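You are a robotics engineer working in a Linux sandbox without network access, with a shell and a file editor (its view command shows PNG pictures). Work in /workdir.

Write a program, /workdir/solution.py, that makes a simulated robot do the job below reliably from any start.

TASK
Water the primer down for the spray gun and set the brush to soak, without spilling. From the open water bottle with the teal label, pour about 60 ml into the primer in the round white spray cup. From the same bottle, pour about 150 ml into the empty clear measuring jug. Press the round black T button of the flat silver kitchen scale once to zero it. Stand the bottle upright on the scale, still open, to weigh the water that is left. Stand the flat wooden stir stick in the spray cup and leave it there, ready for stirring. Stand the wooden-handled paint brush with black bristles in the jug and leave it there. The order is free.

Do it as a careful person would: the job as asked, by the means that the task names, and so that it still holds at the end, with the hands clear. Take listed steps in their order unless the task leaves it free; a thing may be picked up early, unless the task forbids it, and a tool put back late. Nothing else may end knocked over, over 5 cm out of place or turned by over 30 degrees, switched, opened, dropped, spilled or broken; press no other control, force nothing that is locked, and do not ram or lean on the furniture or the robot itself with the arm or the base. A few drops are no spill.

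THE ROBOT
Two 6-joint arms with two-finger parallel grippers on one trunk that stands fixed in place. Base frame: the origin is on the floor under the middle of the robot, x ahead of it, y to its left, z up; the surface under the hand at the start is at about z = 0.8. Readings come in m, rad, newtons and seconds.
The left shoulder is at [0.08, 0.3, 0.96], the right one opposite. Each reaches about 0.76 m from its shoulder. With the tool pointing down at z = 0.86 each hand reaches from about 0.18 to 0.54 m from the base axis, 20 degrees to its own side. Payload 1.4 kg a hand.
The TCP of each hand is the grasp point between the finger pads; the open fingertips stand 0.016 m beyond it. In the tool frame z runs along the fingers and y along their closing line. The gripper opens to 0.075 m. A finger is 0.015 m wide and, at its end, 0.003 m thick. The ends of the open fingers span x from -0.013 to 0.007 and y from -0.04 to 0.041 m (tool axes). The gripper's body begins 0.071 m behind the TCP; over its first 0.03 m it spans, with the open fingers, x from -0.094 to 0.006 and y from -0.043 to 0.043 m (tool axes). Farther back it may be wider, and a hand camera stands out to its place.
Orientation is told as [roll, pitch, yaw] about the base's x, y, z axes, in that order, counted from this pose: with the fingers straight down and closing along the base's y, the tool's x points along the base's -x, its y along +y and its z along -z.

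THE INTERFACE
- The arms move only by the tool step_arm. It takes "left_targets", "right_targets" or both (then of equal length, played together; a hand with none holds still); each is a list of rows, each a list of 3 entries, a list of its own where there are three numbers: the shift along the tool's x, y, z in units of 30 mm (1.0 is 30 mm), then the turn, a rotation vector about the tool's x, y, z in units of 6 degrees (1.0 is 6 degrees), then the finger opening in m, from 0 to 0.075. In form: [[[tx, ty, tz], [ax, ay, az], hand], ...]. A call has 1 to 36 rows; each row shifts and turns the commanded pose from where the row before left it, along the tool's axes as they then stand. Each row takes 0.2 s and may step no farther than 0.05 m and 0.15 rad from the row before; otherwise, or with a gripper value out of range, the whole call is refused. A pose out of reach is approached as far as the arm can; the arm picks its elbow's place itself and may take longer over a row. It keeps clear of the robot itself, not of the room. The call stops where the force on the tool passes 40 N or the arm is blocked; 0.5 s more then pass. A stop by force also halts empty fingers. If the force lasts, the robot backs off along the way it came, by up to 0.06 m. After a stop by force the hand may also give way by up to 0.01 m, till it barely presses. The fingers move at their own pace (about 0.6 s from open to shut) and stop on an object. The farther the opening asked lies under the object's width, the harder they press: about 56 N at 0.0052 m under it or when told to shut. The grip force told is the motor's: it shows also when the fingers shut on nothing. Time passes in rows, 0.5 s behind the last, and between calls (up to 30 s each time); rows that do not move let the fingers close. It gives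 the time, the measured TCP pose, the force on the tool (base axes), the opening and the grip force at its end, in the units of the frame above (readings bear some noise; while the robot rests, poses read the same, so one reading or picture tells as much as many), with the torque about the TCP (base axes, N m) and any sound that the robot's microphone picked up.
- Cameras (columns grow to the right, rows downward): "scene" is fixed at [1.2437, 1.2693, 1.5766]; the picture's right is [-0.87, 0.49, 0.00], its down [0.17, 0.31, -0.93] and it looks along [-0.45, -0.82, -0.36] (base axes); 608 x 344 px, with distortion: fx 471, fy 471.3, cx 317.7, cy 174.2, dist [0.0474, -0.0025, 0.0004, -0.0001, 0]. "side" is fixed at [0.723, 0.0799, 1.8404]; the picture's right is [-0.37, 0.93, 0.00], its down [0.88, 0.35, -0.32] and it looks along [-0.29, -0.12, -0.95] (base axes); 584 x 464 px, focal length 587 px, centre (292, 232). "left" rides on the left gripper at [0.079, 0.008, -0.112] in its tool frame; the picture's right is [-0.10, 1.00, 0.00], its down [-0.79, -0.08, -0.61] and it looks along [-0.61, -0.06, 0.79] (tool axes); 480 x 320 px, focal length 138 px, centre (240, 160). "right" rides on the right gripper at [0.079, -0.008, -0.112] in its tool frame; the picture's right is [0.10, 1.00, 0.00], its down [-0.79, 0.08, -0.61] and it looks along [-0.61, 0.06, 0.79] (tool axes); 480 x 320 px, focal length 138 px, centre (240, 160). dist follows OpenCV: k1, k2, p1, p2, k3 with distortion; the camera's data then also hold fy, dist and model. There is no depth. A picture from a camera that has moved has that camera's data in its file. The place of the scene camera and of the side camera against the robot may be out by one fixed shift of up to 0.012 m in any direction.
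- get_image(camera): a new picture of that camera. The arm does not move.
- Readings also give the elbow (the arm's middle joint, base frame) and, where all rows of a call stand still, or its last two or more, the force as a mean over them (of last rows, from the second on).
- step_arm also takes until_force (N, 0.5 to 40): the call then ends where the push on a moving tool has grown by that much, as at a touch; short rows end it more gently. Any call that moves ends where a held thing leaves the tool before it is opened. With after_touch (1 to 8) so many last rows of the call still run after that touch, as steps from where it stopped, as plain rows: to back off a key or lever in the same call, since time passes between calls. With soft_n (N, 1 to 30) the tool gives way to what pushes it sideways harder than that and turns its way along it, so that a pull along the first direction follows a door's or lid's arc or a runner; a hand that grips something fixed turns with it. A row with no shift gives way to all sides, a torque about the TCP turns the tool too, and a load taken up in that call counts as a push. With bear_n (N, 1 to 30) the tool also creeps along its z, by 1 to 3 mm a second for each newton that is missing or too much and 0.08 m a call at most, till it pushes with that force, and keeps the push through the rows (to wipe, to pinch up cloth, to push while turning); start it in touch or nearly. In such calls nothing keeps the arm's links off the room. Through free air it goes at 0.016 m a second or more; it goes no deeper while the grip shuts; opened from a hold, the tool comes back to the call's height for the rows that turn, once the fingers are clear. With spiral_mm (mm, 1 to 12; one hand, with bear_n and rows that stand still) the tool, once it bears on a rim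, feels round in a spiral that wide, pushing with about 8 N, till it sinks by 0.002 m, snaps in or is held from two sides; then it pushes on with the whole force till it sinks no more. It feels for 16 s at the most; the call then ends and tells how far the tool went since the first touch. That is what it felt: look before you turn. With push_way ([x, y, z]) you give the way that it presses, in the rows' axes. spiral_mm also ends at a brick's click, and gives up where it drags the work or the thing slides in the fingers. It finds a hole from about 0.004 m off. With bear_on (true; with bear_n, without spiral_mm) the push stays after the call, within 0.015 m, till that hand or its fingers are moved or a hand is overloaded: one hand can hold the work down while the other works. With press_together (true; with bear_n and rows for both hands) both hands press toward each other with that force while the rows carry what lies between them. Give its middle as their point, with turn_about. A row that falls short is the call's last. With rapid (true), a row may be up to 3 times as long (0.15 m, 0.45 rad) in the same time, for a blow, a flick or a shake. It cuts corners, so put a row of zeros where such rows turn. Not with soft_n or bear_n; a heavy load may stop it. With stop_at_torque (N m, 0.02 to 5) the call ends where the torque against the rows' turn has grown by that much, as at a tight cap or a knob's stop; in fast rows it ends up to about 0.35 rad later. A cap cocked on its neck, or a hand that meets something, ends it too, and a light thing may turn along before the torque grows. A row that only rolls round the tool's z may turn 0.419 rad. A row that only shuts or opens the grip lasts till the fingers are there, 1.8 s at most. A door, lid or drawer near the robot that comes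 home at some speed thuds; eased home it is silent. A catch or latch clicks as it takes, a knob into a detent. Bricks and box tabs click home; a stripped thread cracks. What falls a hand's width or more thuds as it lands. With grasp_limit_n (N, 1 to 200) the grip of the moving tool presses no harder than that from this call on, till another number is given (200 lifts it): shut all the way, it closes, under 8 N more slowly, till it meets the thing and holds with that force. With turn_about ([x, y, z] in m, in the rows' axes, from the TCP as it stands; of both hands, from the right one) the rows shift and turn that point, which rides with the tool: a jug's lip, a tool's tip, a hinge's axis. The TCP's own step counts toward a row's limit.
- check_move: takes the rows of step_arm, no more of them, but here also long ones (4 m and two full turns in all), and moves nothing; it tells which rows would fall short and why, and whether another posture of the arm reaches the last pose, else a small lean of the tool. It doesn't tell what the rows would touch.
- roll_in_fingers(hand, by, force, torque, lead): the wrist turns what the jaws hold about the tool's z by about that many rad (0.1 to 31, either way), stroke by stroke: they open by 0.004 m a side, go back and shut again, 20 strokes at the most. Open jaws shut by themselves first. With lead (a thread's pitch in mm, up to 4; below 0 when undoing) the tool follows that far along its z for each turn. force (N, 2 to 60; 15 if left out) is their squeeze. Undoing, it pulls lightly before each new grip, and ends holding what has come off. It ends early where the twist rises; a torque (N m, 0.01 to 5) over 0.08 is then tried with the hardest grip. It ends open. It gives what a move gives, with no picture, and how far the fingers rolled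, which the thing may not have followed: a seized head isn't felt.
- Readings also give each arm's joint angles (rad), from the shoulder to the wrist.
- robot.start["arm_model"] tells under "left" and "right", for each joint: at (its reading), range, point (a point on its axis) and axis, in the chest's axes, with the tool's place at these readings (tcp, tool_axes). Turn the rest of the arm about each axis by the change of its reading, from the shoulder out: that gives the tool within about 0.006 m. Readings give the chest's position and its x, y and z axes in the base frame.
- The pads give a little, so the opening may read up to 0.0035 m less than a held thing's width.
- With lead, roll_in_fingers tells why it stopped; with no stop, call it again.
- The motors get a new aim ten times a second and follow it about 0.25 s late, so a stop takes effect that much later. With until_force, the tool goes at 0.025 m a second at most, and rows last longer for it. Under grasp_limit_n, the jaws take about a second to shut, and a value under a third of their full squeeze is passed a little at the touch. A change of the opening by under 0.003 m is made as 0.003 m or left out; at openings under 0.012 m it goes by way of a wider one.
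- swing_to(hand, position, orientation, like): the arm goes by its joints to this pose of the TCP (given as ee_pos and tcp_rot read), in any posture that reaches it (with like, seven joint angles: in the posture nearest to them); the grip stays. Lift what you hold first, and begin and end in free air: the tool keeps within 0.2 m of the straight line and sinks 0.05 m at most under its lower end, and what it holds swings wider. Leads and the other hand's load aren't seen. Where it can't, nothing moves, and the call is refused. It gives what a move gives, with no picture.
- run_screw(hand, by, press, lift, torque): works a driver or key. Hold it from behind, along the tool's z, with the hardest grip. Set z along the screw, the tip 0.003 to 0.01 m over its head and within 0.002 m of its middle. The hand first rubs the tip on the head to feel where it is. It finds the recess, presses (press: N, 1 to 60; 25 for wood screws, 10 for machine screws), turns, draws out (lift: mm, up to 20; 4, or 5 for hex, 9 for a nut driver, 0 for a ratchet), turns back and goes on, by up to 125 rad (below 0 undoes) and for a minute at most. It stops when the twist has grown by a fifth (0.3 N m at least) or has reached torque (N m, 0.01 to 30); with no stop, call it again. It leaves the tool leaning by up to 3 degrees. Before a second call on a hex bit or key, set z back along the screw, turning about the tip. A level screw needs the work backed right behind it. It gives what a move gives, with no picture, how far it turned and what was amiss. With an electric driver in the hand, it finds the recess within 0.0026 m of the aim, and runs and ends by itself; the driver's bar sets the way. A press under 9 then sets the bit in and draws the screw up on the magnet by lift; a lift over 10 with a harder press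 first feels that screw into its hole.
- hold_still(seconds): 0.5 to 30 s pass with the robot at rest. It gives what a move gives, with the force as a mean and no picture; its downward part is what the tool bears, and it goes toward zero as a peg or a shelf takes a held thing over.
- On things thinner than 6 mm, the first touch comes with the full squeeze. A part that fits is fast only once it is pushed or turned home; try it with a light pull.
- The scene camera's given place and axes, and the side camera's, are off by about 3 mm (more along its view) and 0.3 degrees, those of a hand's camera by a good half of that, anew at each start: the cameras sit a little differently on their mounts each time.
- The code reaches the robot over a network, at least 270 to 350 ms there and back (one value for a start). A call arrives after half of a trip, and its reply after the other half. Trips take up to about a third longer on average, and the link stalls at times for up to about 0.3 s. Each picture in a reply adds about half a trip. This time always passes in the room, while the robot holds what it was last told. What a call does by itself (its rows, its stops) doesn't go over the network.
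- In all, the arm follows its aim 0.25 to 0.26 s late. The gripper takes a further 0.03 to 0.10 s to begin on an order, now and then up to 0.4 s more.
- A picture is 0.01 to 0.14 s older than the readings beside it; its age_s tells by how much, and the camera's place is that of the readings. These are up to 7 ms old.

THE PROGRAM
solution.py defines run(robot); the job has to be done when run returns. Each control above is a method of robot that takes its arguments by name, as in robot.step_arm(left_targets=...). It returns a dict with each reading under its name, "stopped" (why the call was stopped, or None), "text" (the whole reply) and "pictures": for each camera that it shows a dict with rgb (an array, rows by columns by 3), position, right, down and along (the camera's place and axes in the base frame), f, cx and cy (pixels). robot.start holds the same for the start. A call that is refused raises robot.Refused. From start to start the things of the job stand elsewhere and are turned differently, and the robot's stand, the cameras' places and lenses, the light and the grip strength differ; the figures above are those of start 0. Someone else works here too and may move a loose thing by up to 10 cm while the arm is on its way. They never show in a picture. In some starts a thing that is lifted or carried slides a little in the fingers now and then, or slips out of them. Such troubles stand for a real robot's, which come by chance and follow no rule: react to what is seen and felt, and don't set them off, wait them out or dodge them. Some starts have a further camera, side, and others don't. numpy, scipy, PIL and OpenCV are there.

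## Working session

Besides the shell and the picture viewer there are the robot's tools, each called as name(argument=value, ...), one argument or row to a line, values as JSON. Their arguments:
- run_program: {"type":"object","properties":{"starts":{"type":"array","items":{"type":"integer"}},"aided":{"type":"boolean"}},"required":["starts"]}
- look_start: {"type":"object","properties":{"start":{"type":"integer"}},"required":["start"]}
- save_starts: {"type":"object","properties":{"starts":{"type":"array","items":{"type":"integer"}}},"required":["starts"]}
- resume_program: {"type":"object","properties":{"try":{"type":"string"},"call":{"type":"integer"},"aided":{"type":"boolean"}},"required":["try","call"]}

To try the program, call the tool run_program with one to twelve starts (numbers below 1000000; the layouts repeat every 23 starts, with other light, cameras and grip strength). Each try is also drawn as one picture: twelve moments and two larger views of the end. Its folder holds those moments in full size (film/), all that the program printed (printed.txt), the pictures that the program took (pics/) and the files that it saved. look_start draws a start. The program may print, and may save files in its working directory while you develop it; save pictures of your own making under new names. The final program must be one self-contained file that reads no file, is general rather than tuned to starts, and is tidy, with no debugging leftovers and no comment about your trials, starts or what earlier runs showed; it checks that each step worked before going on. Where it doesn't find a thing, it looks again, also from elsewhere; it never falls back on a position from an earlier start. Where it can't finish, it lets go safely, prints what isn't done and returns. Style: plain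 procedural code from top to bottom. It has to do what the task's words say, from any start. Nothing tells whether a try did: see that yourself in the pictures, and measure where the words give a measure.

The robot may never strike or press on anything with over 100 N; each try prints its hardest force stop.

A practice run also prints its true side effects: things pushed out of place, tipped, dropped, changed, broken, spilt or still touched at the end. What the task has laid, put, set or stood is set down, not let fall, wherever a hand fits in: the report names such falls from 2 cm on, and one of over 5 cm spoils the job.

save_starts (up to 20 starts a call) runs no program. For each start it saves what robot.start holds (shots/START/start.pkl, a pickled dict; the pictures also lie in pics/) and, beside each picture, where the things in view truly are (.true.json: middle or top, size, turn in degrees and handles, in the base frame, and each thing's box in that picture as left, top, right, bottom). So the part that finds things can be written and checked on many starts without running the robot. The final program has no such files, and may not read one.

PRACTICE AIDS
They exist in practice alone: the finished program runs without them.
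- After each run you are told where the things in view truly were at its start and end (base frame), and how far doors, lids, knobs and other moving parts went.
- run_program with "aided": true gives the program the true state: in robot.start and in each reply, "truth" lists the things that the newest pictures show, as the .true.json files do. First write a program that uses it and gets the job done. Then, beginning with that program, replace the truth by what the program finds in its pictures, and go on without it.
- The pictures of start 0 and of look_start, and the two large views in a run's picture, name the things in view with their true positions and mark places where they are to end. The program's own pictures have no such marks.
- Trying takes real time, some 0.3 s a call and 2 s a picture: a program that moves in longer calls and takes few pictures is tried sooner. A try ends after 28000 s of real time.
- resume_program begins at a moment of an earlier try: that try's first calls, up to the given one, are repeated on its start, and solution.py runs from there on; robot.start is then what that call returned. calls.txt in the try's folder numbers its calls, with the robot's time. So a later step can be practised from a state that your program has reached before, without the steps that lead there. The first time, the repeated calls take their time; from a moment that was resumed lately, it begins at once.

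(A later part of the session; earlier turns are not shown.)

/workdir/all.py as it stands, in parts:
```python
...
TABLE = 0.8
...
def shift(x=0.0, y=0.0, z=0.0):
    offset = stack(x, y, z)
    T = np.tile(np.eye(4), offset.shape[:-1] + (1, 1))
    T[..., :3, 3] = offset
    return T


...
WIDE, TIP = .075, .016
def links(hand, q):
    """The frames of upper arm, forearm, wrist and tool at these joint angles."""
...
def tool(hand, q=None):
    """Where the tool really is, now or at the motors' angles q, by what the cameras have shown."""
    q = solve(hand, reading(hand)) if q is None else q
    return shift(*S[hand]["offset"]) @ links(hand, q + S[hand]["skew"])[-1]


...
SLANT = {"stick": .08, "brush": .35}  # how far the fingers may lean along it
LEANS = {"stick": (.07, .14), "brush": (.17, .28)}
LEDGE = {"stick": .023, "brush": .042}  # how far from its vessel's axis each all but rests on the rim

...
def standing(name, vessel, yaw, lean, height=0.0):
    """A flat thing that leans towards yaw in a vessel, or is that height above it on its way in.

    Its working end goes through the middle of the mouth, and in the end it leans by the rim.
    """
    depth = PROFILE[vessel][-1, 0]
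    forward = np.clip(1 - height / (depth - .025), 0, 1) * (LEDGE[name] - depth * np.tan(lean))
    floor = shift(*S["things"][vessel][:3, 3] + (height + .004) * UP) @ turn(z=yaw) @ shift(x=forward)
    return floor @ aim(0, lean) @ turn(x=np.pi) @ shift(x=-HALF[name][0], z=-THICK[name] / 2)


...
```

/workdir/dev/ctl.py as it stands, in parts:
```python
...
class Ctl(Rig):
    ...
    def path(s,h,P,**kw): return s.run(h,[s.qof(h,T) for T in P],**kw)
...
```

```bash
cd /workdir && cat src/c_see.py src/d_reg.py
```

```text
# ---------------------------------------------------------------- the things' shapes

# Round things as (height, radius), flat ones as (place along the length, half width).
PROFILE = {
    "bottle": np.array([[0, .026], [.008, .0305], [.04, .0305], [.058, .028], [.076, .0305], [.125, .0305],
                        [.14, .030], [.155, .0268], [.17, .0195], [.181, .013], [.199, .013]]),
    "cup": np.array([[0, .048], [.006, .058], [.016, .0635], [.032, .0655], [.055, .0635], [.075, .058],
                     [.092, .050], [.105, .040], [.11, .038], [.119, .038]]),
    "jug": np.array([[0, .047], [.004, .049], [.145, .059]]),
    "stick": np.array([[-.1525, .014], [-.125, .014], [-.09, .0105], [-.055, .014], [.017, .014], [.1525, .014]]),
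    "brush": np.array([[-.11, .005], [-.1, .0125], [-.08, .015], [-.06, .013], [-.035, .0095], [-.02, .012],
                       [0, .02], [.014, .0245], [.052, .0255], [.11, .0255]]),
}
ROUND = ("bottle", "cup", "jug")
THICK = {"stick": .0035, "brush": .016, "scale": .018}
LABEL = (.075, .12)
CUP_MOUTH = .031
DISPLAY, BUTTON, PAN = (0, -.086, .018), (.055, -.086, .020), (0, .018, .018)


def edge(points, look, gap=.006):
    """Probes along a line: place, direction, inward direction, and how the inside differs.

    look weighs (brighter, warmer, greener, any contrast); seen from above, the inside is on the left.
    """
    points = np.asarray(points, float)
    run = np.r_[0, np.cumsum(norm(np.diff(points, axis=0)))]
    knots = np.linspace(0, run[-1], max(2, round(run[-1] / gap)) + 1)
    ends = stack(*(np.interp(knots, run, axis) for axis in points.T))
    way = np.diff(ends, axis=0)
    inward = np.cross(UP, way)
    return np.c_[(ends[1:] + ends[:-1]) / 2, way, inward, np.tile(look, (len(way), 1))]


def ring(radius, z, look, x=0, y=0, arc=(0, 2 * np.pi), gap=.005):
    a = np.linspace(*arc, 60)
    return edge(stack(x + radius * np.cos(a), y + radius * np.sin(a), z), look, gap=gap)


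def box(x, y, half_x, half_y, z, look, gap=.006):
    corners = np.array([[-1, -1], [1, -1], [1, 1], [-1, 1], [-1, -1]]) * (half_x, half_y) + (x, y)
    return np.vstack([edge(stack(*corners[i:i + 2].T, z), look, gap=gap) for i in range(4)])


def flanks(profile, z, look):
    """Both long sides of a stretch of a flat thing."""
    x, half = profile.T
    return np.vstack([edge(stack(x, -half, z), look), edge(stack(x, half, z)[::-1], look)])


def silhouette(profile, eye, low, high, look):
    """The outline of a round thing between two heights, seen from eye in its own frame."""
    z = np.arange(low + .002, high, .004)
    below, radius, above = (np.interp(z + dz, *profile.T) for dz in (-.002, 0, .002))
    slope = (above - below) / .004
    cosine = (radius + slope * (eye[2] - z)) / (np.hypot(*eye[:2]) + 1e-9)
    z, radius, slope, cosine = (v[abs(cosine) < .98] for v in (z, radius, slope, cosine))
    probes = []
    for side in (-1, 1):
        a = np.arctan2(eye[1], eye[0]) + side * np.arccos(cosine)
        place = stack(radius * np.cos(a), radius * np.sin(a), z)
        inward = stack(-np.cos(a), -np.sin(a), slope)
        way = np.cross(inward, place - eye)
        size = .004 / np.sqrt(1 - cosine ** 2) / norm(way)
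        probes.append(np.c_[place, way * size[:, None], inward * .004, np.tile(look, (len(z), 1))])
    return np.vstack(probes)


def outline(name, eye=None):
    """The edges of a thing; without an eye, the level ones that show from above."""
    profile = PROFILE.get(name)
    if name == "stick":
        z, bare, white = THICK[name], np.array([.4, 0, 0, .6]), np.array([.7, -.3, 0, 0])
        if holder(name):  # in the air, it may be darker than what is behind it
            bare = white = np.array([0, 0, 0, 1])
        parts = [flanks(profile[:5], z, bare), flanks(profile[4:], z, white),
                 edge([(.1525, -.014, z), (.1525, .014, z)], 2 * white, gap=.004),
                 edge([(.017, .014, z), (.017, -.014, z)], (0, -1.5, 0, 0), gap=.004),
                 edge([(-.1525, .014, z), (-.1525, -.014, z)], 2 * bare, gap=.004)]
    elif name == "brush":
        z = .011
        parts = [flanks(profile[:8], z, (0, .2, 0, .8)), flanks(profile[7:9], z, (0, -.3, 0, .7)),
                 flanks(profile[8:], z, (-1, 0, 0, 0)),
                 edge([(.11, -.025, z), (.11, .025, z)], (-1, 0, 0, 0)),
                 edge([(.052, .025, z), (.052, -.025, z)], (-1, 0, 0, 0)),
                 edge([(.014, .024, z), (.014, -.024, z)], (0, -1.5, 0, 0))]
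    elif name == "scale":
        z = THICK[name]
        sides = box(0, 0, .085, .11, z, (0, 0, 0, .6), gap=.01)
        parts = [sides[(abs(sides[:, 0]) < .07) | (abs(sides[:, 1]) < .095)],
                 box(*DISPLAY[:2], .03, .012, z, (0, 0, 1, 0)),
                 ring(.009, z + .001, (-1.5, 0, 0, 0), *BUTTON[:2], gap=.004)]
    elif name == "cup":
        white = (.5, -.3, 0, .2)
        parts = [ring(CUP_MOUTH, .119, (-.6, 0, 0, .4))]
        if eye is None:
            parts.append(ring(.0655, .035, white))
        else:
            far = np.arctan2(eye[1], eye[0]) + np.pi
            parts += [silhouette(profile, eye, 0, .119, white), ring(.038, .119, white, arc=(far - 1.4, far + 1.4)),
                      ring(.061, .01, white, arc=(far + 2.2, far + 4.1))]
    elif name == "jug":
        parts = [ring(.059, .145, (-.5, 0, 0, .5)), ring(.046, .003, (.3, 0, 0, .4))]
        if eye is not None:
            parts.append(silhouette(profile, eye, .004, .145, (-.2, 0, 0, .8)))
    else:
        teal, clear = (0, -1.3, .4, .3), (-.2, -.3, 0, .5)
        if eye is None:
            parts = [ring(.031, z, (-.4, -.6, 0, 0)) for z in (.06, .12)] + [ring(.0135, .19, (0, 0, 0, .5))]
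        else:
            near = np.arctan2(eye[1], eye[0])
            if norm(eye) < .5:  # from close by, the glancing light eats the outermost rim
                profile = profile - (0, .0018)
            parts = [silhouette(profile, eye, *LABEL, teal), silhouette(profile, eye, .004, LABEL[0], clear),
                     silhouette(profile, eye, LABEL[1], .199, clear), ring(.013, .199, (0, 0, 0, .7), gap=.004),
                     ring(.028, .003, clear, arc=(near - 1.4, near + 1.4))]
            for z, way in zip(LABEL, (1, -1)):
                band = ring(.0305, z, teal, arc=(near - 1.2, near + 1.2))
                band[:, 6:9] = (0, 0, .004 * way)
                parts.append(band)
    return np.vstack(parts)


# ---------------------------------------------------------------- pictures

def blur(image, sigma):
    return cv2.GaussianBlur(image, (0, 0), sigma)


def pixels(view, points, T=None):
    """Where points show in a picture; those behind the camera land far outside it."""
    T = view["T"] if T is None else T
    x, y, z = np.moveaxis((points - T[:3, 3]) @ T[:3, :3], -1, 0)
    x, y = x / np.maximum(z, 1e-4), y / np.maximum(z, 1e-4)
    if "dist" in view:
        k1, k2, p1, p2, k3 = view["dist"]
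        r2 = np.minimum(x * x + y * y, 2)
        k = 1 + r2 * (k1 + r2 * (k2 + r2 * k3))
        x, y = x * k + 2 * p1 * x * y + p2 * (r2 + 2 * x * x), y * k + p1 * (r2 + 2 * y * y) + 2 * p2 * x * y
    uv = stack(view["f"] * x + view["cx"] - .5, view.get("fy", view["f"]) * y + view["cy"] - .5)
    return np.clip(uv, -9999, 9999)


def sample(image, uv):
    """The image's values at the pixels uv (rows by columns by 2), zero outside it."""
    return cv2.remap(image, np.ascontiguousarray(uv, np.float32), None, cv2.INTER_LINEAR)


def in_picture(view, uv):
    rows, columns = view["rgb"].shape[:2]
    return (uv[..., 0] > 1) & (uv[..., 0] < columns - 2) & (uv[..., 1] > 1) & (uv[..., 1] < rows - 2)


def contrasts(rgb, sigma=.9):
    """Locally normalised gradients: of brightness, warmth and greenness, and one without sign."""
    r, g, b = np.moveaxis(blur(np.log(rgb.astype(np.float32) + 10), sigma), -1, 0)
    fields, unsigned = [], 0
    for channel, weight in (((r + g + b) / 3, .8), (r - b, .5), (g - (r + b) / 2, 0)):
        gy, gx = np.gradient(channel)
        power = gx * gx + gy * gy
        size = np.sqrt(.6 * power + blur(power, 3) + 2 * np.median(power[power > 0]))
        gx, gy = gx / size, gy / size
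        fields += [gx, gy]
        unsigned = unsigned + weight * np.stack([gx * gx - gy * gy, 2 * gx * gy])
    return np.dstack(fields + list(unsigned))


def wanted(normal, look):
    """The weights of the contrast fields for edges with these inward normals and looks."""
    x, y = normal[..., 0], normal[..., 1]
    return np.repeat(look, 2, -1) * stack(x, y, x, y, x, y, x * x - y * y, 2 * x * y)


def hidden(view, points):
    """Which points lie behind the robot or what it holds."""
    spheres = np.vstack([view["robot"], *view["loads"]])
    centre, radius = spheres[:, :3] - view["T"][:3, 3], spheres[:, 3]
    rays = points - view["T"][:3, 3]
    along = rays @ centre.T / norm(rays)[:, None]
    across = norm(centre) ** 2 - along ** 2
    return ((across < (radius + .002) ** 2) & (along > .03) & (along < norm(rays)[:, None])).any(1)


REACH, GRAIN = 30, .5  # how far and how finely, in pixels, an edge is sought across its line


def edge_scores(view, probes, T, frame):
    """For each visible probe: its score across the edge, its weight, and its motion with frame."""
    if "contrasts" not in view:
        view["contrasts"] = contrasts(view["rgb"])
    place, ahead, inside = (carry(T, probes[:, :3] + d) for d in (0, probes[:, 3:6], probes[:, 6:9]))
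    uv = pixels(view, place)
    way = pixels(view, ahead) - uv
    normal = way[:, ::-1] * (1, -1) / (norm(way)[:, None] + 1e-9)
    normal *= np.sign(((pixels(view, inside) - uv) * normal).sum(1))[:, None]
    weight = np.minimum(norm(way) / 4, 1) * (in_picture(view, uv) & ~hidden(view, place))
    nudged = pixels(view, carry(frame @ twist(1e-4 * np.eye(6)) @ inv(frame), place))
    motion = ((nudged - uv) * normal).sum(-1).T / 1e-4
    across = uv[:, None] + np.arange(-REACH, REACH + GRAIN, GRAIN)[:, None] * normal[:, None]
    fields = np.dstack([sample(view["contrasts"][..., i:i + 4].copy(), across) for i in (0, 4)])
    score = (fields * wanted(normal, probes[:, 9:])[:, None]).sum(-1) * weight[:, None]
    seen = weight > 0
    return score[seen], (weight * abs(probes[:, 9:]).sum(1))[seen], motion[seen]


def fit(views, name, guess, spread, frame=None):
    """Move a thing from its guessed pose till its edges lie on those in the views.

    spread is how far the guess may be off, as shifts and turns of frame (the thing's own by default).
    Gives the pose, how well the edges match (up to about 1), and how much of them was in view.
    """
    frame = guess if frame is None else frame
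    spread, rng = np.asarray(spread, float), np.random.default_rng(0)
    best, width = np.zeros(6), np.eye(6)
    for _ in range(3):
        moved = frame @ twist(best * spread)
        T = moved @ inv(frame) @ guess
        parts = [edge_scores(v, outline(name, (inv(T) @ v["T"])[:3, 3]), T, moved) for v in views]
        score, weight, motion = (np.concatenate(p) for p in zip(*parts))
        if weight.sum() < 3:
            return guess, 0.0, 0.0
        motion, origin, index = motion * spread / GRAIN, best, np.arange(len(score))
        for _ in range(4):
            tries = np.vstack([best, rng.multivariate_normal(best, width, 1500)])
            offsets = (tries - origin) @ motion.T
            smooth = gaussian_filter1d(score, max(.5, .15 * np.median(offsets.std(0))), axis=1)
            column = np.clip(offsets + REACH / GRAIN, 0, score.shape[1] - 1.001)
            low, part = column.astype(int), column % 1
            match = (smooth[index, low] * (1 - part) + smooth[index, low + 1] * part).sum(1)
            order = np.argsort((tries ** 2).sum(1) / 2 - match)
            best = tries[order[:5]].mean(0)
            away = tries[order[:60]] - best
            width = away.T @ away / len(away) + 1e-5 * np.eye(6)
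    return frame @ twist(best * spread) @ inv(frame) @ guess, match[order[0]] / weight.sum(), weight.sum()


CELL = .002
BENCH = stack(*np.meshgrid(np.arange(.16, 1.04, CELL), np.arange(-.66, .7, CELL)), TABLE)


def candidates(view, name, count, allowed):
    """The likeliest poses of a thing on the allowed cells of the bench, from one picture."""
    probes, margin, maps = outline(name), 80, {}
    levels = {}
    for z in np.unique(probes[:, 2].round(2)):
        uv = pixels(view, BENCH + (0, 0, z))
        seen = cv2.erode(in_picture(view, uv).astype(np.uint8), np.ones((7, 7)))
        fields = contrasts(sample(view["rgb"], uv), 1.2) * seen[..., None]
        levels[z] = np.pad(fields, ((margin, margin), (margin, margin), (0, 0)))
    yaws = np.zeros(1) if name in ROUND else np.arange(0, 360, 2.5) * DEG
    rows, columns = BENCH.shape[:2]
    total = np.zeros((len(yaws),) + BENCH[::2, ::2].shape[:2], np.float32)
    for k, yaw in enumerate(yaws):
        cells = (carry(turn(z=yaw), probes[:, :3]) / CELL).round().astype(int) + margin
        ways = ((np.arctan2(probes[:, 7], probes[:, 6]) + yaw) / (20 * DEG)).round() % 18
        for probe, (column, row, _), way in zip(probes, cells, ways):
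            key = (probe[2].round(2), way, *probe[9:])
            if key not in maps:
                normal = np.array([np.cos(way * 20 * DEG), np.sin(way * 20 * DEG)])
                maps[key] = levels[key[0]] @ wanted(normal, probe[9:]).astype(np.float32)
            total[k] += maps[key][row:row + rows:2, column:column + columns:2]
    best, poses = np.where(allowed[::2, ::2], total.max(0), -1e9), []
    for _ in range(count):
        row, column = np.unravel_index(best.argmax(), best.shape)
        poses.append(shift(*BENCH[2 * row, 2 * column]) @ turn(z=yaws[total[:, row, column].argmax()]))
        best[max(row - 4, 0):row + 5, max(column - 4, 0):column + 5] = -1e9
    return poses


def on_bench(name, size):
    """The spread of a thing that lies or stands level."""
    return (size, size, 0, 0, 0, 0 if name in ROUND else 6 * size)




# ---------------------------------------------------------------- setting the cameras right

def view_of(camera, picture):
    """A picture with its camera's corrected pose and the robot as it stands."""
    T = shift(*picture["position"])
    T[:3, :3] = Rotation.from_matrix(stack(picture["right"], picture["down"], picture["along"])).as_matrix()
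    correction = tool(camera) @ inv(reading(camera)) if camera in HANDS else S["fixed"][camera]
    robot = np.vstack([body(hand, tool(hand), opening(hand)) for hand in HANDS])
    loads = [placed(tool(hand), load_of(hand)) for hand in HANDS if S[hand]["holds"]]
    return {**picture, "T": correction @ T, "robot": robot, "loads": loads}


def look(camera):
    return view_of(camera, S["robot"].get_image(camera=camera)["pictures"][camera])


def flatten(view, T):
    """The bench's brightness as a camera at T shows it, and where that is of use."""
    grey = view["rgb"].astype(np.float32).mean(2)
    if "plain" not in view:
        rows, columns = np.mgrid[2:len(grey):4, 2:len(grey.T):4]
        far = 3 * stack((columns - view["cx"]) / view["f"], (rows - view["cy"]) / view["f"], 1)
        free = ~hidden(view, carry(view["T"], far.reshape(-1, 3))).reshape(rows.shape)
        free = cv2.erode(cv2.resize(free.astype(np.uint8), grey.shape[::-1]), np.ones((9, 9)))
        lit = (grey > np.median(grey) / 3) & (grey < 252)
        view["plain"] = cv2.erode(free * lit, np.ones((3, 3)), borderValue=0)
    uv, depth = pixels(view, BENCH, T), (BENCH - T[:3, 3]) @ T[:3, 2]
    sharp = depth ** 2 < .008 * view["f"] * (T[2, 3] - TABLE)
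    return sample(blur(np.log(grey + 8), .5), uv), (sample(view["plain"], uv) * sharp).astype(np.float32)


def pattern(brightness, use, sigma):
    """The bench's grain at one scale, evened out for contrast."""
    def mean(image, width):
        return blur(image * use, width) / (blur(use, width) + 1e-4)
    band = mean(brightness, sigma) - mean(brightness, 3 * sigma)
    return np.clip(band / np.sqrt(mean(band ** 2, 5 * sigma) + .006 ** 2), -1.6, 1.6) * use


def register(view, pivot, reach, swing):
    """The correction that lays a picture's bench on the reference picture's, and how well it does.

    The camera may be shifted by about reach and turned about pivot by about swing.
    """
    rng, spread = np.random.default_rng(0), np.repeat([reach, swing], 3)
    best, match = np.zeros(6), 0.0

    def correction(d):
        return shift(*pivot) @ twist(d * spread) @ shift(*-pivot)

    for sigma in (3, 2, 1.2):
        T = correction(best) @ view["T"]
        brightness, use = flatten(view, T)
        shared = np.flatnonzero(use * S["bench"][1])
        if len(shared) < 1500:
            return np.eye(4), 0.0
        odds = 1 / norm(BENCH.reshape(-1, 3)[shared] - T[:3, 3])
        chosen = rng.choice(shared, min(len(shared) // 2, 8000), replace=False, p=odds / odds.sum())
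        points, seen = BENCH.reshape(-1, 3)[chosen], pattern(brightness, use, sigma)
        known = pattern(*S["bench"], sigma).ravel()[chosen]

        def shown(d, count=None):
            rays = carry(T @ inv(correction(d) @ view["T"]), points[:count]) - T[:3, 3]
            spots = T[:2, 3] + rays[..., :2] * (TABLE - T[2, 3]) / np.minimum(rays[..., 2:], -1e-3)
            return sample(seen, (spots - BENCH[0, 0, :2]) / CELL)

        starts, results = best[None], []
        if sigma == 3:
            starts = rng.normal(0, .7, (3000, 6))
            starts = starts[np.argsort(shown(starts, 700) @ -known[:700])[:6]]
        nudge = np.diag(np.repeat([.0005, .002], 3) / spread)
        for d in starts:
            for _ in range(10):
                values = shown(d + np.vstack([np.zeros(6), nudge, -nudge]))
                miss, slope = values[0] - known, (values[1:7] - values[7:]) / (2 * nudge.diagonal()[:, None])
                weighted = slope * (values[0] != 0) / (1 + (miss / .7) ** 2) ** 2 * .12 / sigma ** 2
                d = d - np.linalg.solve(weighted @ slope.T + np.eye(6), 1.5 * weighted @ miss + d)
            results.append((values[0] @ known / (norm(values[0]) * norm(known) + 1e-9), d))
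        match, best = max(results, key=lambda result: result[0])
    return correction(best), match


def calibrate(hand, view, read):
    """Learn from a hand's picture of the bench how its wrist and its place differ from the reading, read."""
    arm, q = S[hand], solve(hand, read)
    T = tool(hand, q)
    correction, match = register(view, T[:3, 3], *((.007, .012) if arm["sure"] else (.008, .07)))
    if match > (.3 if arm["sure"] else .17):
        T, view["T"] = correction @ T, correction @ view["T"]
        view["robot"] = placed(correction, view["robot"])
        bend, side, roll = Rotation.from_matrix((inv(links(hand, q)[1]) @ T)[:3, :3]).as_euler("YXZ")
        arm["skew"] = np.r_[q[:3], bend - CROOK, -side, roll] - q
        arm["offset"], arm["sure"] = (T - links(hand, q + arm["skew"])[-1])[:3, 3], True
```

```bash
cd /workdir && cat src/e_find.py dev/tail.py mk.sh tools/dry.py tools/env.py; ls runs
```

```text
# ---------------------------------------------------------------- finding the things

SURE = {"scale": .45, "bottle": .3, "cup": .36, "jug": .22, "stick": .6, "brush": .42}  # least match


def holder(name):
    return next((hand for hand in HANDS if S[hand]["holds"] == name), None)


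def fixed_views():
    return [look(camera) for camera in S["fixed"]]


def over_scale(T, middle, half):
    """Whether a pose lies over a rectangle of the scale."""
    return "scale" in S["things"] and (abs((inv(S["things"]["scale"]) @ T)[:2, 3] - middle) < half).all()


def seek(views, name, near, radius):
    """Search for a thing within the arms' reach, if possible round a pose; gives its pose and match."""
    found = (None, 0.0)
    allowed = np.min([norm(BENCH - SHOULDER[hand]) for hand in HANDS], 0) < (.84 if name in ROUND else .68)
    if near is not None:
        allowed &= norm(BENCH - near[:3, 3]) < radius
    for view in views:
        for guess in candidates(view, name, 3, allowed):
            if name == "bottle" and over_scale(guess, 0, HALF["scale"]):
                guess = shift(z=PAN[2]) @ guess
            pose, match, seen = fit(views, name, guess, on_bench(name, .005))
            if seen > 30 and match > found[1]:
                found = (pose, match)
        if found[1] > SURE[name]:
            break
    return found


def survey(views):
    """Bring the places of the things that stand about up to date; gives those that have moved."""
    moved = []
    for name in SURE:
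        if name in S["filled"] or holder(name):
            continue
        known, match = S["things"].get(name), 0.0
        if known is not None:
            pose, match, seen = fit(views, name, known, on_bench(name, .004))
            if seen < 40:
                S["match"][name] = 0.0
                continue
        if match < max(SURE[name], .88 * S["match"].get(name, 0)):
            other, better = seek(views, name, known, .16)
            if better > max(SURE[name], match + .04):
                pose, match = other, better
        S["match"][name] = match
        if match >= SURE[name]:
            S["things"][name] = pose
            if known is None or norm(pose[:3, 3] - known[:3, 3]) > .018:
                moved.append(name)
    return moved


# The display's signs as pen strokes: x and y by turns, in half millimetres, 22 to a digit.
STROKES = {
    "0": [11, 2, 5, 4, 4, 13, 6, 23, 11, 25, 16, 23, 18, 13, 17, 4, 11, 2],
    "1": [5, 6, 11, 2, 13, 2, 12, 25, 5, 25, 19, 25],
    "2": [4, 6, 6, 3, 11, 2, 16, 3, 17, 8, 16, 12, 7, 19, 3, 25, 19, 25],
    "3": [4, 5, 7, 3, 11, 2, 16, 3, 18, 7, 14, 13, 9, 13, 14, 13, 18, 18, 18, 23, 11, 25, 6, 24, 4, 21],
    "4": [15, 25, 16, 2, 14, 2, 1, 19, 20, 19],
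    "5": [17, 2, 5, 2, 5, 13, 11, 11, 17, 13, 19, 18, 16, 24, 11, 25, 6, 24, 4, 22],
    "6": [17, 4, 12, 2, 6, 4, 3, 13, 5, 23, 11, 25, 17, 23, 18, 17, 15, 12, 11, 12, 5, 14],
    "7": [4, 2, 18, 2, 12, 12, 10, 18, 9, 25],
    "8": [11, 13, 6, 11, 4, 6, 7, 2, 15, 3, 18, 6, 16, 11, 5, 15, 3, 21, 6, 24, 11, 26, 17, 24, 18, 20, 17, 15, 11, 13],
    "9": [4, 23, 10, 25, 16, 23, 19, 14, 16, 4, 11, 2, 5, 4, 4, 10, 6, 15, 11, 16, 17, 12],
    "g": [30, 11, 21, 8, 16, 10, 14, 17, 17, 24, 23, 25, 30, 21, 29, 8, 29, 28, 28, 32, 22, 34, 16, 32],
}


def numeral(grams):
    """How the scale's display shows a number of grams, at a quarter of a millimetre a pixel."""
    image, text = np.zeros((88, 216), np.float32), f"{grams}g"
    zoom = 2.03 if grams > 99 else 2.2
    for place, sign in enumerate(text):
        points = np.reshape(STROKES[sign], (-1, 2)) + (22 * place - 11 * len(text) - 6, -18)
        cv2.polylines(image, [np.int32(8 * (zoom * points + (106, 44)))], False, 1, 7, shift=3)
    return -blur(image, 3)


def read_display(view, scale):
    """The grams on the display of the scale at this pose, or None where they are not plain."""
    x, y = np.meshgrid(np.arange(-.04, .04, .00025), np.arange(.018, -.018, -.00025))
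    grey = sample(view["rgb"], pixels(view, carry(scale, stack(x, y, 0) + DISPLAY))).mean(2).astype(np.float32)
    grey /= blur(cv2.dilate(grey, np.ones((25, 25))), 6) + 1
    numerals = [numeral(grams) for grams in range(600)]
    best = max(numerals, key=lambda image: cv2.matchTemplate(grey, image, cv2.TM_CCOEFF_NORMED).max())
    column, row = cv2.minMaxLoc(cv2.matchTemplate(grey, best, cv2.TM_CCOEFF_NORMED))[3]
    try:
        _, warp = cv2.findTransformECC(best, grey, np.float32([[1, 0, column], [0, 1, row]]), cv2.MOTION_AFFINE)
    except cv2.error:
        return None
    text = cv2.warpAffine(grey, warp, best.shape[::-1], flags=cv2.INTER_LINEAR | cv2.WARP_INVERSE_MAP)
    matches = np.array([np.corrcoef(text.ravel(), image.ravel())[0, 1] for image in numerals])
    grams = int(matches.argmax())
    rival = matches[abs(np.arange(600) - grams) > 3].max()
    return grams if matches[grams] > max(.88, rival + .008) else None


# ================= development logging only =================
import pickle as _pk, os as _os, time as _time, traceback as _tb, copy as _copy
_NAME={'bottle':'water bottle','cup':'spray cup','jug':'measuring jug','scale':'kitchen scale','stick':'stir stick','brush':'paint brush'}
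_L=[];_TR={};_O=open('out.txt','w');_T0=_time.time();_D=[0]
np.set_printoptions(linewidth=200,suppress=True,precision=3)
def _say(*a): print(' '*_D[0]+' '.join(str(x) for x in a),file=_O,flush=True)
def _snap(): return _copy.deepcopy({k:v for k,v in S.items() if k not in('robot','bench','last')})
class _Robot:
    Refused=Exception
    def __init__(s,r):
        s.r=r;s.Refused=r.Refused;s.start=r.start
        if _os.path.exists('/workdir/dev/noside'): s.start={**r.start,'pictures':{k:v for k,v in r.start['pictures'].items() if k!='side'}}
        s.note('start',{},r.start)
    def note(s,k,kw,r):
        for t in r.get('truth',[]): _TR[t['name']]=t
        _L.append({**r,'tag':k,'kw':{a:b for a,b in kw.items() if 'targets' not in a},'S':_snap(),'read':{a:b for a,b in S.get('last',r).items() if a not in('pictures','truth')},'tr':dict(_TR)})
        x=[l for l in r['text'].split('\n') if l and not l.startswith(('t:','left_','right_','chest','left joints allow','right joints allow','taken'))]
        if x and k!='start': _say('!',len(_L)-1,x)
        return r
    def __getattr__(s,k): return lambda **kw:s.note(k,kw,getattr(s.r,k)(**kw))
def _mm(v): return (np.asarray(v)*1e3).round().astype(int)
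def _wrap(name,after=None,indent=False):
    f=globals()[name]
    def g(*a,**k):
        if indent: _say(f'> {name}',*[x if isinstance(x,str) else round(x,3) for x in a if isinstance(x,(str,float))],f'#{len(_L)} t={S.get("last",{}).get("t")} real={_time.time()-_T0:.0f}');_D[0]+=1
        try: r=f(*a,**k)
        except Trouble as e:
            if indent: _say('TROUBLE',e)
            raise
        finally:
            if indent: _D[0]-=1
        if after: after(r,*a,**k)
        return r
    globals()[name]=g
def _cen(name,P): return carry(P,[(0,0,{'bottle':.1,'cup':.06,'jug':.073}.get(name) or THICK[name]/2)])[0]
def _fit(r,views,name,guess,spread,frame=None):
    if _Q: _Q[-1].append((name,r));return
    o=f'fit {name} {"+".join(str(v["cam"]) for v in views)} q={r[1]:.2f} w={r[2]:.0f} moved {_mm(_cen(name,r[0])-_cen(name,guess))} {(untwist(inv(guess)@r[0])[3:]/DEG).round(1)}'
    t=_TR.get(_NAME[name])
    if t: o+=f' | vs truth {_mm(_cen(name,r[0])-t["centre"])} tilt {tilt_of(r[0])/DEG:.1f}/{t["tilt"]}'
    _say(o)
_Q=[]
_wrap('fit',_fit)
_survey=survey
def survey(views):
    _Q.append([])
    try: r=_survey(views)
    finally: F=_Q.pop()
    o='survey'
    for n in SURE:
        f=[x[1] for x in F if x[0]==n]
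        if f:
            o+=f' {n[:3]} {f[0][1]:.2f}/{f[0][2]:.0f}'+(f'>{max(x[1] for x in f):.2f}' if len(f)>1 else '')
            t=_TR.get(_NAME[n])
            if t and n in S['things'] and n!='jug': o+=str(_mm(_cen(n,S['things'][n])-t['centre'])[:2])
    _say(o,r or '');return r
def _v(r,camera,picture): r['cam']=f'{camera}{len(_L)-1}'
_wrap('view_of',_v)
_wrap('calibrate',lambda r,h,*a:_say('cal',h,r,_mm(S[h]['offset']),(S[h]['skew'][3:]/DEG).round(1),f'q={_R[0]:.2f}'))
_R=[0]
_wrap('register',lambda r,*a:_R.__setitem__(0,r[1]))
_wrap('cheapest',lambda r,*a,**k:_say('plan',r[0].round(3) if len(r[0])<9 else 'bent',f'cost {r[1]:.2f}'))
def _fol(r,h,path,*a,**k):
    e=tool(h)@inv(target(h))
    _say(f'  {h[0]} #{len(_L)-1} n={len(path)} at',target(h)[:3,3].round(3),'err',_mm(tool(h)[:3,3]-target(h)[:3,3]),(untwist(e)[3:]/DEG).round(1),'op',opening(h),S['last'][h+'_gripper_force'],'F',S['last'][h+'_contact_force'])
_wrap('follow',_fol)
_wrap('read_display',lambda r,*a:_say('display',r))
_wrap('weigh',lambda r,*a:_say('WEIGH',S['grams'],S['poured'],'bias',round(S.get('bias',0)/DEG,2)))
_wrap('pour',lambda r,*a:_say('POURED',S['pouring']))
if _os.path.exists('/workdir/dev/dry'): zero_scale=share_water=lambda:None
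if _os.path.exists('/workdir/dev/wet'): stand_in=lambda *a:None
for _n in ('begin','zero_scale','read_scale','take_bottle','stand_bottle','pour','pick','take_flat','stand_in','park','recover','seek','lay','put_back'):
    if _n in globals(): _wrap(_n,indent=_n!='seek')
_run=run
def run(robot):
    try: _run(_Robot(robot));fixed_views()
    except Exception: _say(_tb.format_exc());print(_tb.format_exc()[-300:])
    finally:
        _say('END',S.get('poured'),S.get('grams'),'t',S['last']['t'],'real',round(_time.time()-_T0),'calls',len(_L));pass
        _pk.dump(_L,open('log.pkl','wb'))
def _restore(robot,name,i):
    import glob
    L=_pk.load(open(glob.glob(f'/workdir/runs/{name}*/log.pkl')[0],'rb'))
    r=next(r for r in L if r['tag']=='get_image');S.clear();S.update(_copy.deepcopy(r['S']));S['last']=r['read']
    c=list(r['pictures'])[0];v=view_of(c,r['pictures'][c]);b=flatten(v,v['T'])
    S.update(_copy.deepcopy(L[i]['S']));S.update(bench=b,robot=robot,last=robot.start);return L
if _os.path.exists('/workdir/dev/resume.py'): exec(open('/workdir/dev/resume.py').read())
#!/bin/sh
cd /workdir
if [ "$1" = final ]; then cat src/*.py > solution.py; else cat src/*.py dev/tail.py > solution.py; fi
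python -m py_compile solution.py && wc -l solution.py
# kinematic dry run of the whole job on true layouts
from env import *
import traceback
log=[];cur=['']
def fake_follow(hand,path,gap=None,load=None,**o):
    if (path<LOW-.02).any() or (path>HIGH+.02).any(): raise Trouble('reach '+str(path.min(0).round(2))+str(path.max(0).round(2)))
    a=S[hand];a['q']=path[-1];a['gap']=a['gap'] if gap is None else gap
    Q=np.stack([path,solve(hand,shift(*-S['origin'])@tool(hand,path))]).reshape(-1,6);M.append(np.minimum(Q-LOW,HIGH-Q).min(0))
    T=links(hand,path[-1])[-1];a['command']=T
    S['last']={**S['last'],hand+'_ee_pos':T[:3,3],hand+'_tcp_rot':Rotation.from_matrix((T@DOWN)[:3,:3]).as_euler('xyz'),'text':'click',hand+'_opening':a['gap'] or W[0]}
W=[.055];g=[0];M=[]
class R:
    Refused=KeyError
    def swing_to(s,**k): return S['last']
    def hold_still(s,**k): return S['last']
_ch=cheapest
def ch(cost,*r,**k):
    v,c=_ch(cost,*r,**k);log.append((sys._getframe(1).f_code.co_name if sys._getframe(1).f_code.co_name!='plan' else sys._getframe(2).f_code.co_name,v,c));return v,c
_shut=shut
def sh(hand,name,force,widths): W[0]=np.mean(widths);_shut(hand,name,force,widths)
G.update(follow=fake_follow,cheapest=ch,shut=sh,look=lambda c:{},fixed_views=lambda:[],survey=lambda v:[],sight=lambda *a:None,check_hold=lambda *a:None,seek=lambda *a:(None,0),
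  fit=lambda *a:(None,),read_display=lambda *a:round(g[0]))
_pour=pour
def po(v):
    _pour(v)
    if S['pouring']: g[0]-=round(S['pouring'][1])
G['pour']=po
verbose='-v' in sys.argv
for s in [int(x) for x in sys.argv[1:] if x[0]!='-']:
    _,things=ready(s);S.update(things=things,robot=R(),clicked=False,poured=dict.fromkeys(WANTED,0),pouring=None,bias=0.,match=dict.fromkeys(NAME,1));g[0]=346;log.clear();M.clear();t0=time.time();o=''
    if '-f' in sys.argv: things['bottle']=things['scale']@shift(*PAN)
    for h in HANDS: G['glide'](h,shift(z=.1)@target(h),.03);G['park'](h)
    for f in (G['zero_scale'],G['share_water'],lambda:G['stand_in']('stick','cup'),lambda:G['stand_in']('brush','jug'))[2*('-f' in sys.argv):]:
        try: f()
        except Trouble as e: o+=f' TROUBLE {e} in {[x.name for x in traceback.extract_tb(sys.exc_info()[2])][-4:-1]}';[S[h].update(holds=None) for h in HANDS];[G['adopt'](h) for h in HANDS]
    if verbose:
        for n,v,c in log: print('  ',n,v.round(3) if len(v)<9 else '',round(c,2))
    K={};k=0
    while k<len(log):
        n=log[k][0];m={'best_hold':2,'best_move':4}.get(n,1);j=min(range(k,k+m),key=lambda j:log[j][2]);K.setdefault(n,[]).append(log[j][2])
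        if n=='best_move': o+=f' mv{j-k}{log[j][1].round(2)}'
        if n=='take_bottle' and len(K[n])==1 and log[j][2]>.5: o+=f' bot{log[j][1].round(3)}'
        k+=m
    print(s,s%23,' '.join(f'{n[:9]}:{max(c):.1f}' if n[:4]!='best' else f'{n[5:]}:{np.round(c,1)}' for n,c in K.items() if n not in('read_scale',)),'min',np.min(M,0)[2:].round(2),o,f'{time.time()-t0:.0f}s',flush=True)
import sys,os,glob,pickle,json,time
sys.path[:0]=['/workdir/tools']
import numpy as np,cv2
from mont import mont
from summ import truth
from lp import load,pics
np.set_printoptions(linewidth=200,suppress=True,precision=3)
G={}
exec(compile(''.join(open(f).read() for f in sorted(glob.glob('/workdir/src/*.py'))),'/workdir/all.py','exec'),G)
open('/workdir/all.py','w').write(''.join(open(f).read() for f in sorted(glob.glob('/workdir/src/*.py'))))
globals().update({k:v for k,v in G.items() if not k.startswith('__') and k not in('load',)})
def start(s): return pickle.load(open(f'/workdir/shots/{s}/start.pkl','rb'))
STARTS=sorted(int(x) for x in os.listdir('/workdir/shots'))
NAME={'bottle':'water bottle','cup':'spray cup','jug':'measuring jug','scale':'kitchen scale','stick':'stir stick','brush':'paint brush'}
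def rawview(p):
    v=dict(p);R=np.stack([p['right'],p['down'],p['along']],1);U,_,V=np.linalg.svd(R);T=shift(*p['position']);T[:3,:3]=U@V;v['T']=T;v['robot']=np.zeros((0,4));v['loads']=[];return v
def tpose(t,n):
    T=shift(t['centre'][0],t['centre'][1],t['foot_top_z'][0])@turn(z=t['yaw']*DEG)
    if n=='jug': T=T@shift(x=-.0135)
    return T
def draw(v,items,k=3,size=70,c=None):
    im=cv2.resize(v['rgb'][...,::-1],None,fx=k,fy=k,interpolation=cv2.INTER_CUBIC)
    for n,T in items:
        P=carry(T,outline(n,(inv(T)@v['T'])[:3,3])[:,:3]);uv=pixels(v,P);hid=hidden(v,P)
        for (x,y),h in zip(uv,hid): cv2.circle(im,(int((x+.5)*k),int((y+.5)*k)),1,(255,0,255) if h else (0,0,255),-1)
    if size is None: return im
    c=((uv.min(0)+uv.max(0))/2 if c is None else c)*k
    return cv2.getRectSubPix(im,(2*size*k,2*size*k),(float(c[0]),float(c[1])))
def setup(d,side=True):
    S.clear();S.update(last=d,fixed={c:np.eye(4) for c in (('side','scene') if side else ('scene',))},things={},match={},filled={},origin=np.zeros(3))
    for h in HANDS:
        S[h]=dict(offset=np.zeros(3),skew=np.zeros(6),grip=np.eye(4),sure=False,way=np.zeros(6),load=0.,gap=.075,holds=None);adopt(h)
def ready(s):
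    d=start(s);setup(d);a,S['fixed'],off,S['origin']=pickle.load(open(f'/workdir/v/cal_{s}.pkl','rb'))
    for h in HANDS: S[h].update(a[h])
    T=truth(s);return {c:view_of(c,p) for c,p in d['pictures'].items()},{n:shift(*off)@tpose(T[NAME[n]],n) for n in NAME if NAME[n] in T}
def at(L,i):
    r=L[i];S.clear();S.update(r['S']);S['last']=r['read'];c=list(r['pictures'])[0];return view_of(c,r['pictures'][c])
def tru(L,i,n):
    r=next(r for r in L if r['S'].get('things') and 'cup' in r['S']['things'] and 'spray cup' in r['tr'])
    W=np.mean([r['S']['things'][k][:3,3]-tpose(r['tr'][NAME[k]],k)[:3,3] for k in('cup','scale','stick')],0)*(1,1,0)
    return shift(*W)@tpose(L[i]['tr'][NAME[n]],n)
003_start0
006_start3
007_start3
008_start1
008_start116
008_start24
008_start47
008_start70
008_start93
009_start11
010_start1
011_start0
011_start1
012_start0
013_start0
014_start0
015_start0
016_start0
016_start13
017_start13
017_start14
017_start20
017_start21
017_start22
017_start6
018_start13
019_start13
020_start2
020_start4
020_start5
020_start7
020_start8
021_start8
```

```bash
cd /workdir/tools && python dry.py -f -v 6 18 2>&1 | tail -60
```

```text
   travel  0.77
   travel  0.83
   best_hold [-0.054  0.021  0.426  0.106] 2.6
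   best_hold [ 0.    -0.08   0.025  0.095] 1568.14
   pick [-0.018  0.002] 1.31
   stand_in [0.084 0.13 ] 0.0
   travel  0.69
   travel  0.79
   best_hold [-0.065 -0.08  -0.147  0.17 ] 7346.85
   best_hold [-0.065 -0.08   0.947  0.259] 30.2
   best_move [ 0.033 -0.35   0.257 -1.3    0.     0.126] 1640.58
   best_move [ 0.033  0.35   0.324 -1.5    0.     0.135] 3122.76
   best_move [ 0.033 -0.248  0.237 -1.236  0.     0.025] 1.7
   best_move [ 0.033  0.35   0.213 -1.46   0.002 -0.099] 3217.09
   pick [0. 0.] 0.0
   best_hold [-0.065 -0.08  -0.146  0.17 ] 8315.87
   best_hold [-0.085  0.119  0.41   0.17 ] 7.32
   travel  0.43
   pick [0. 0.] 0.0
   stand_in [0.388 0.17 ] 324.62
6 6 travel:0.8 hold:[ 2.6 30.2  7.3] pick:1.3 stand_in:324.6 move:[1.7] min [0.89 0.1  0.87 0.17]  TROUBLE no room to stand the brush in ['<module>', '<lambda>', 'stand_in'] mv2[ 0.03 -0.25  0.24 -1.24  0.    0.03] 6s
   travel  0.6
   travel  0.71
   best_hold [-0.051 -0.08  -0.925  0.135] 1.16
   best_hold [ 0.    -0.08   1.342  0.083] 1569.77
   pick [-0.007  0.   ] 0.22
   stand_in [0.466 0.135] 0.0
   travel  0.63
   travel  1.67
   best_hold [-0.065 -0.08  -0.022  0.17 ] 3263.78
   best_hold [-0.065 -0.079  0.569  0.28 ] 19.66
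   best_move [ 0.033 -0.35   0.225 -0.914  0.006  0.035] 761.81
   best_move [ 0.033  0.33   0.215 -1.5    0.06   0.048] 1953.14
   best_move [ 0.033 -0.065  0.22  -0.888  0.     0.022] 0.9
   best_move [ 0.033  0.35   0.211 -0.902  0.001  0.015] 2448.38
   pick [0. 0.] 0.0
   best_hold [-0.065 -0.08  -0.024  0.17 ] 3906.28
   best_hold [-0.085  0.067  0.443  0.17 ] 6.85
   travel  0.1
   pick [0. 0.] 0.0
   stand_in [0.412 0.277] 446.51
18 18 travel:1.7 hold:[ 1.2 19.7  6.8] pick:0.2 stand_in:446.5 move:[0.9] min [0.9  0.08 0.31 0.42]  TROUBLE no room to stand the brush in ['<module>', '<lambda>', 'stand_in'] mv2[ 0.03 -0.07  0.22 -0.89  0.    0.02] 6s
```

```bash
cd /workdir && python - <<'E'
import sys
sys.path.insert(0,'tools'); from sub import sub
sub('G','"brush": (.17, .28)}','"brush": (.1, .28)}')
sub('G','''LEDGE = {"stick": .023, "brush": .042}  # how far from its vessel's axis each all but rests on the rim''','''LEDGE = {"stick": .023, "brush": .025}  # how far from its vessel's axis each passes the rim when it is let go''')
sub('G','''    Its working end goes through the middle of the mouth, and in the end it leans by the rim.''','''    Its working end goes through the middle of the mouth, and then it is brought towards the rim.''')
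s=open('tools/dry.py').read()
s=s.replace("T=links(hand,path[-1])[-1];a['command']=T","T=links(hand,path[-1])[-1];a['command']=T\n    T=shift(z=max(0,TABLE-(tool(hand,path[-1])@(0,0,TIP,1))[2]))@T")
open('tools/dry.py','w').write(s)
E
cd tools && (python dry.py -f 0 1 2 3 4 5 6 7 8 9 10 11 > /tmp/d1.txt 2>&1 & python dry.py -f 12 13 14 15 16 17 18 19 20 21 22 > /tmp/d2.txt 2>&1; wait); cat /tmp/d1.txt /tmp/d2.txt
```

```text
0 0 travel:1.6 hold:[ 9.2  0.1 12.7  0.4] move:[5.3 1.3] pick:1.6 stand_in:0.2 min [0.61 0.04 0.4  0.79]  mv1[-0.08 -0.08  0.05  0.31  0.   -0.08] mv2[ 0.03  0.02  0.21 -1.07  0.    0.05] 11s
1 1 travel:1.8 hold:[  0.  986.    0.3] pick:0.2 stand_in:0.0 move:[1.] min [0.6  0.1  0.93 0.82]  mv2[ 0.03 -0.22  0.21 -0.91  0.    0.02] 7s
2 2 travel:1.6 hold:[   0.  1212.8    0.2] pick:0.5 stand_in:0.0 move:[0.4] min [0.6  0.05 0.36 1.17]  mv2[ 0.03 -0.07  0.21 -0.61  0.    0.01] 8s
3 3 travel:1.7 hold:[ 0.  27.3  0.3] pick:1.5 stand_in:0.1 move:[0.8] min [0.62 0.07 0.89 1.05]  mv2[ 0.03 -0.15  0.21 -0.79  0.    0.04] 7s
4 4 travel:1.7 hold:[ 3.5 37.5  0.5] pick:0.5 stand_in:0.2 move:[0.5] min [0.59 0.1  0.42 1.21]  mv2[ 0.03 -0.03  0.21 -0.64  0.    0.03] 8s
5 5 travel:1.4 hold:[  0.  985.9   0.3] pick:0.2 stand_in:0.0 move:[1.2] min [0.59 0.07 0.75 0.85]  mv2[ 0.03 -0.2   0.21 -0.97  0.    0.04] 8s
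6 6 travel:1.3 hold:[ 2.6 23.2  2.1] pick:1.6 stand_in:1.8 move:[1.7] min [0.56 0.1  0.51 0.17]  mv2[ 0.03 -0.25  0.24 -1.24  0.    0.03] 7s
7 7 travel:2.1 hold:[0.  5.5 0.4] pick:0.3 stand_in:0.1 move:[0.1] min [0.6  0.09 0.46 1.14]  mv2[ 0.03 -0.04  0.21 -0.11  0.   -0.  ] 8s
8 8 travel:2.3 hold:[0.  5.9 0.7] pick:0.1 stand_in:0.4 move:[0.2] min [0.61 0.11 0.34 0.71]  mv2[ 0.03  0.08  0.21 -0.21  0.    0.01] 7s
9 9 travel:0.8 hold:[  2.7 976.2   0.2] pick:2.3 stand_in:0.0 move:[0.5] min [0.6  0.1  0.83 0.14]  mv2[ 0.03 -0.2   0.21 -0.62  0.    0.01] 8s
10 10 travel:1.7 hold:[  0.  981.7   0.2] pick:0.3 stand_in:0.0 move:[0.8] min [0.57 0.1  0.43 1.49]  mv2[ 0.03 -0.11  0.21 -0.39  0.02 -0.02] 8s
11 11 travel:0.7 hold:[   1.1 1065.3    0.4] pick:0.2 stand_in:0.1 move:[0.9] min [0.58 0.07 0.88 0.38]  mv2[ 0.03 -0.16  0.21 -0.91  0.    0.02] 7s
12 12 travel:0.9 hold:[ 2.8 12.7  0.4] pick:2.3 stand_in:0.2 move:[0.4] min [0.59 0.05 1.09 0.14]  mv2[ 0.03 -0.01  0.21 -0.61  0.    0.01] 7s
13 13 travel:1.9 hold:[0.2 9.3 0.6] pick:0.0 stand_in:0.4 move:[1.1] min [0.59 0.06 0.51 0.99]  mv2[ 0.03  0.03  0.21 -0.95  0.    0.04] 8s
14 14 travel:1.0 hold:[  7.  986.4   0.3] move:[35.9  1.2] pick:4.1 stand_in:0.1 min [0.59 0.04 0.56 0.06]  mv3[ 0.12  0.07  0.08  0.13  0.   -0.11] mv2[ 0.03 -0.24  0.21 -1.    0.    0.03] 8s
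15 15 travel:1.0 hold:[ 2.7 13.6  0.3] pick:2.3 stand_in:0.1 move:[0.4] min [0.59 0.02 0.8  0.13]  mv2[ 0.03 -0.    0.21 -0.61  0.    0.02] 7s
16 16 travel:1.0 hold:[   2.7 1278.7    0.2] pick:2.3 stand_in:0.0 move:[0.6] min [0.65 0.06 0.6  0.12]  mv2[ 0.03 -0.14  0.21 -0.68  0.   -0.03] 8s
17 17 travel:2.3 hold:[ 0.  15.9  0.3] pick:1.5 stand_in:0.1 move:[0.1] min [0.58 0.08 0.4  1.  ]  mv2[ 0.03  0.01  0.21 -0.16  0.   -0.01] 8s
18 18 travel:1.3 hold:[ 1.2 12.9  2. ] pick:0.2 stand_in:1.9 move:[0.9] min [0.59 0.08 0.62 0.42]  mv2[ 0.03 -0.07  0.22 -0.89  0.    0.02] 7s
19 19 travel:1.8 hold:[  0.  986.4   0.7] pick:0.4 stand_in:0.4 move:[1.3] min [0.59 0.09 0.46 0.84]  mv2[ 0.03 -0.2   0.23 -0.99  0.    0.04] 7s
20 20 travel:1.9 hold:[ 0.  39.1  0.2] pick:1.2 stand_in:0.0 move:[6.7] min [0.73 0.09 0.85 0.82]  mv2[ 0.03 -0.35  0.22 -1.12  0.   -0.03] 7s
21 21 travel:1.1 hold:[673.1   0.1 985.3   0.2] move:[0.5 0.7] pick:1.5 stand_in:0.0 min [0.6  0.09 0.34 0.2 ]  mv1[-0.03 -0.08  0.08 -0.58  0.   -0.03] mv2[ 0.03 -0.23  0.21 -0.76  0.    0.01] 10s
22 22 travel:1.1 hold:[ 2.3 29.5  1.1] pick:0.7 stand_in:0.9 move:[2.] min [0.58 0.02 0.54 0.17]  mv2[ 0.03 -0.22  0.24 -1.35  0.    0.04] 6s
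```

```bash
cd /workdir && ./mk.sh && ls dev
```

```text
1522 solution.py
__pycache__
cam.py
ctl.py
exp_dip.py
kin.py
reg.py
tail.py
```

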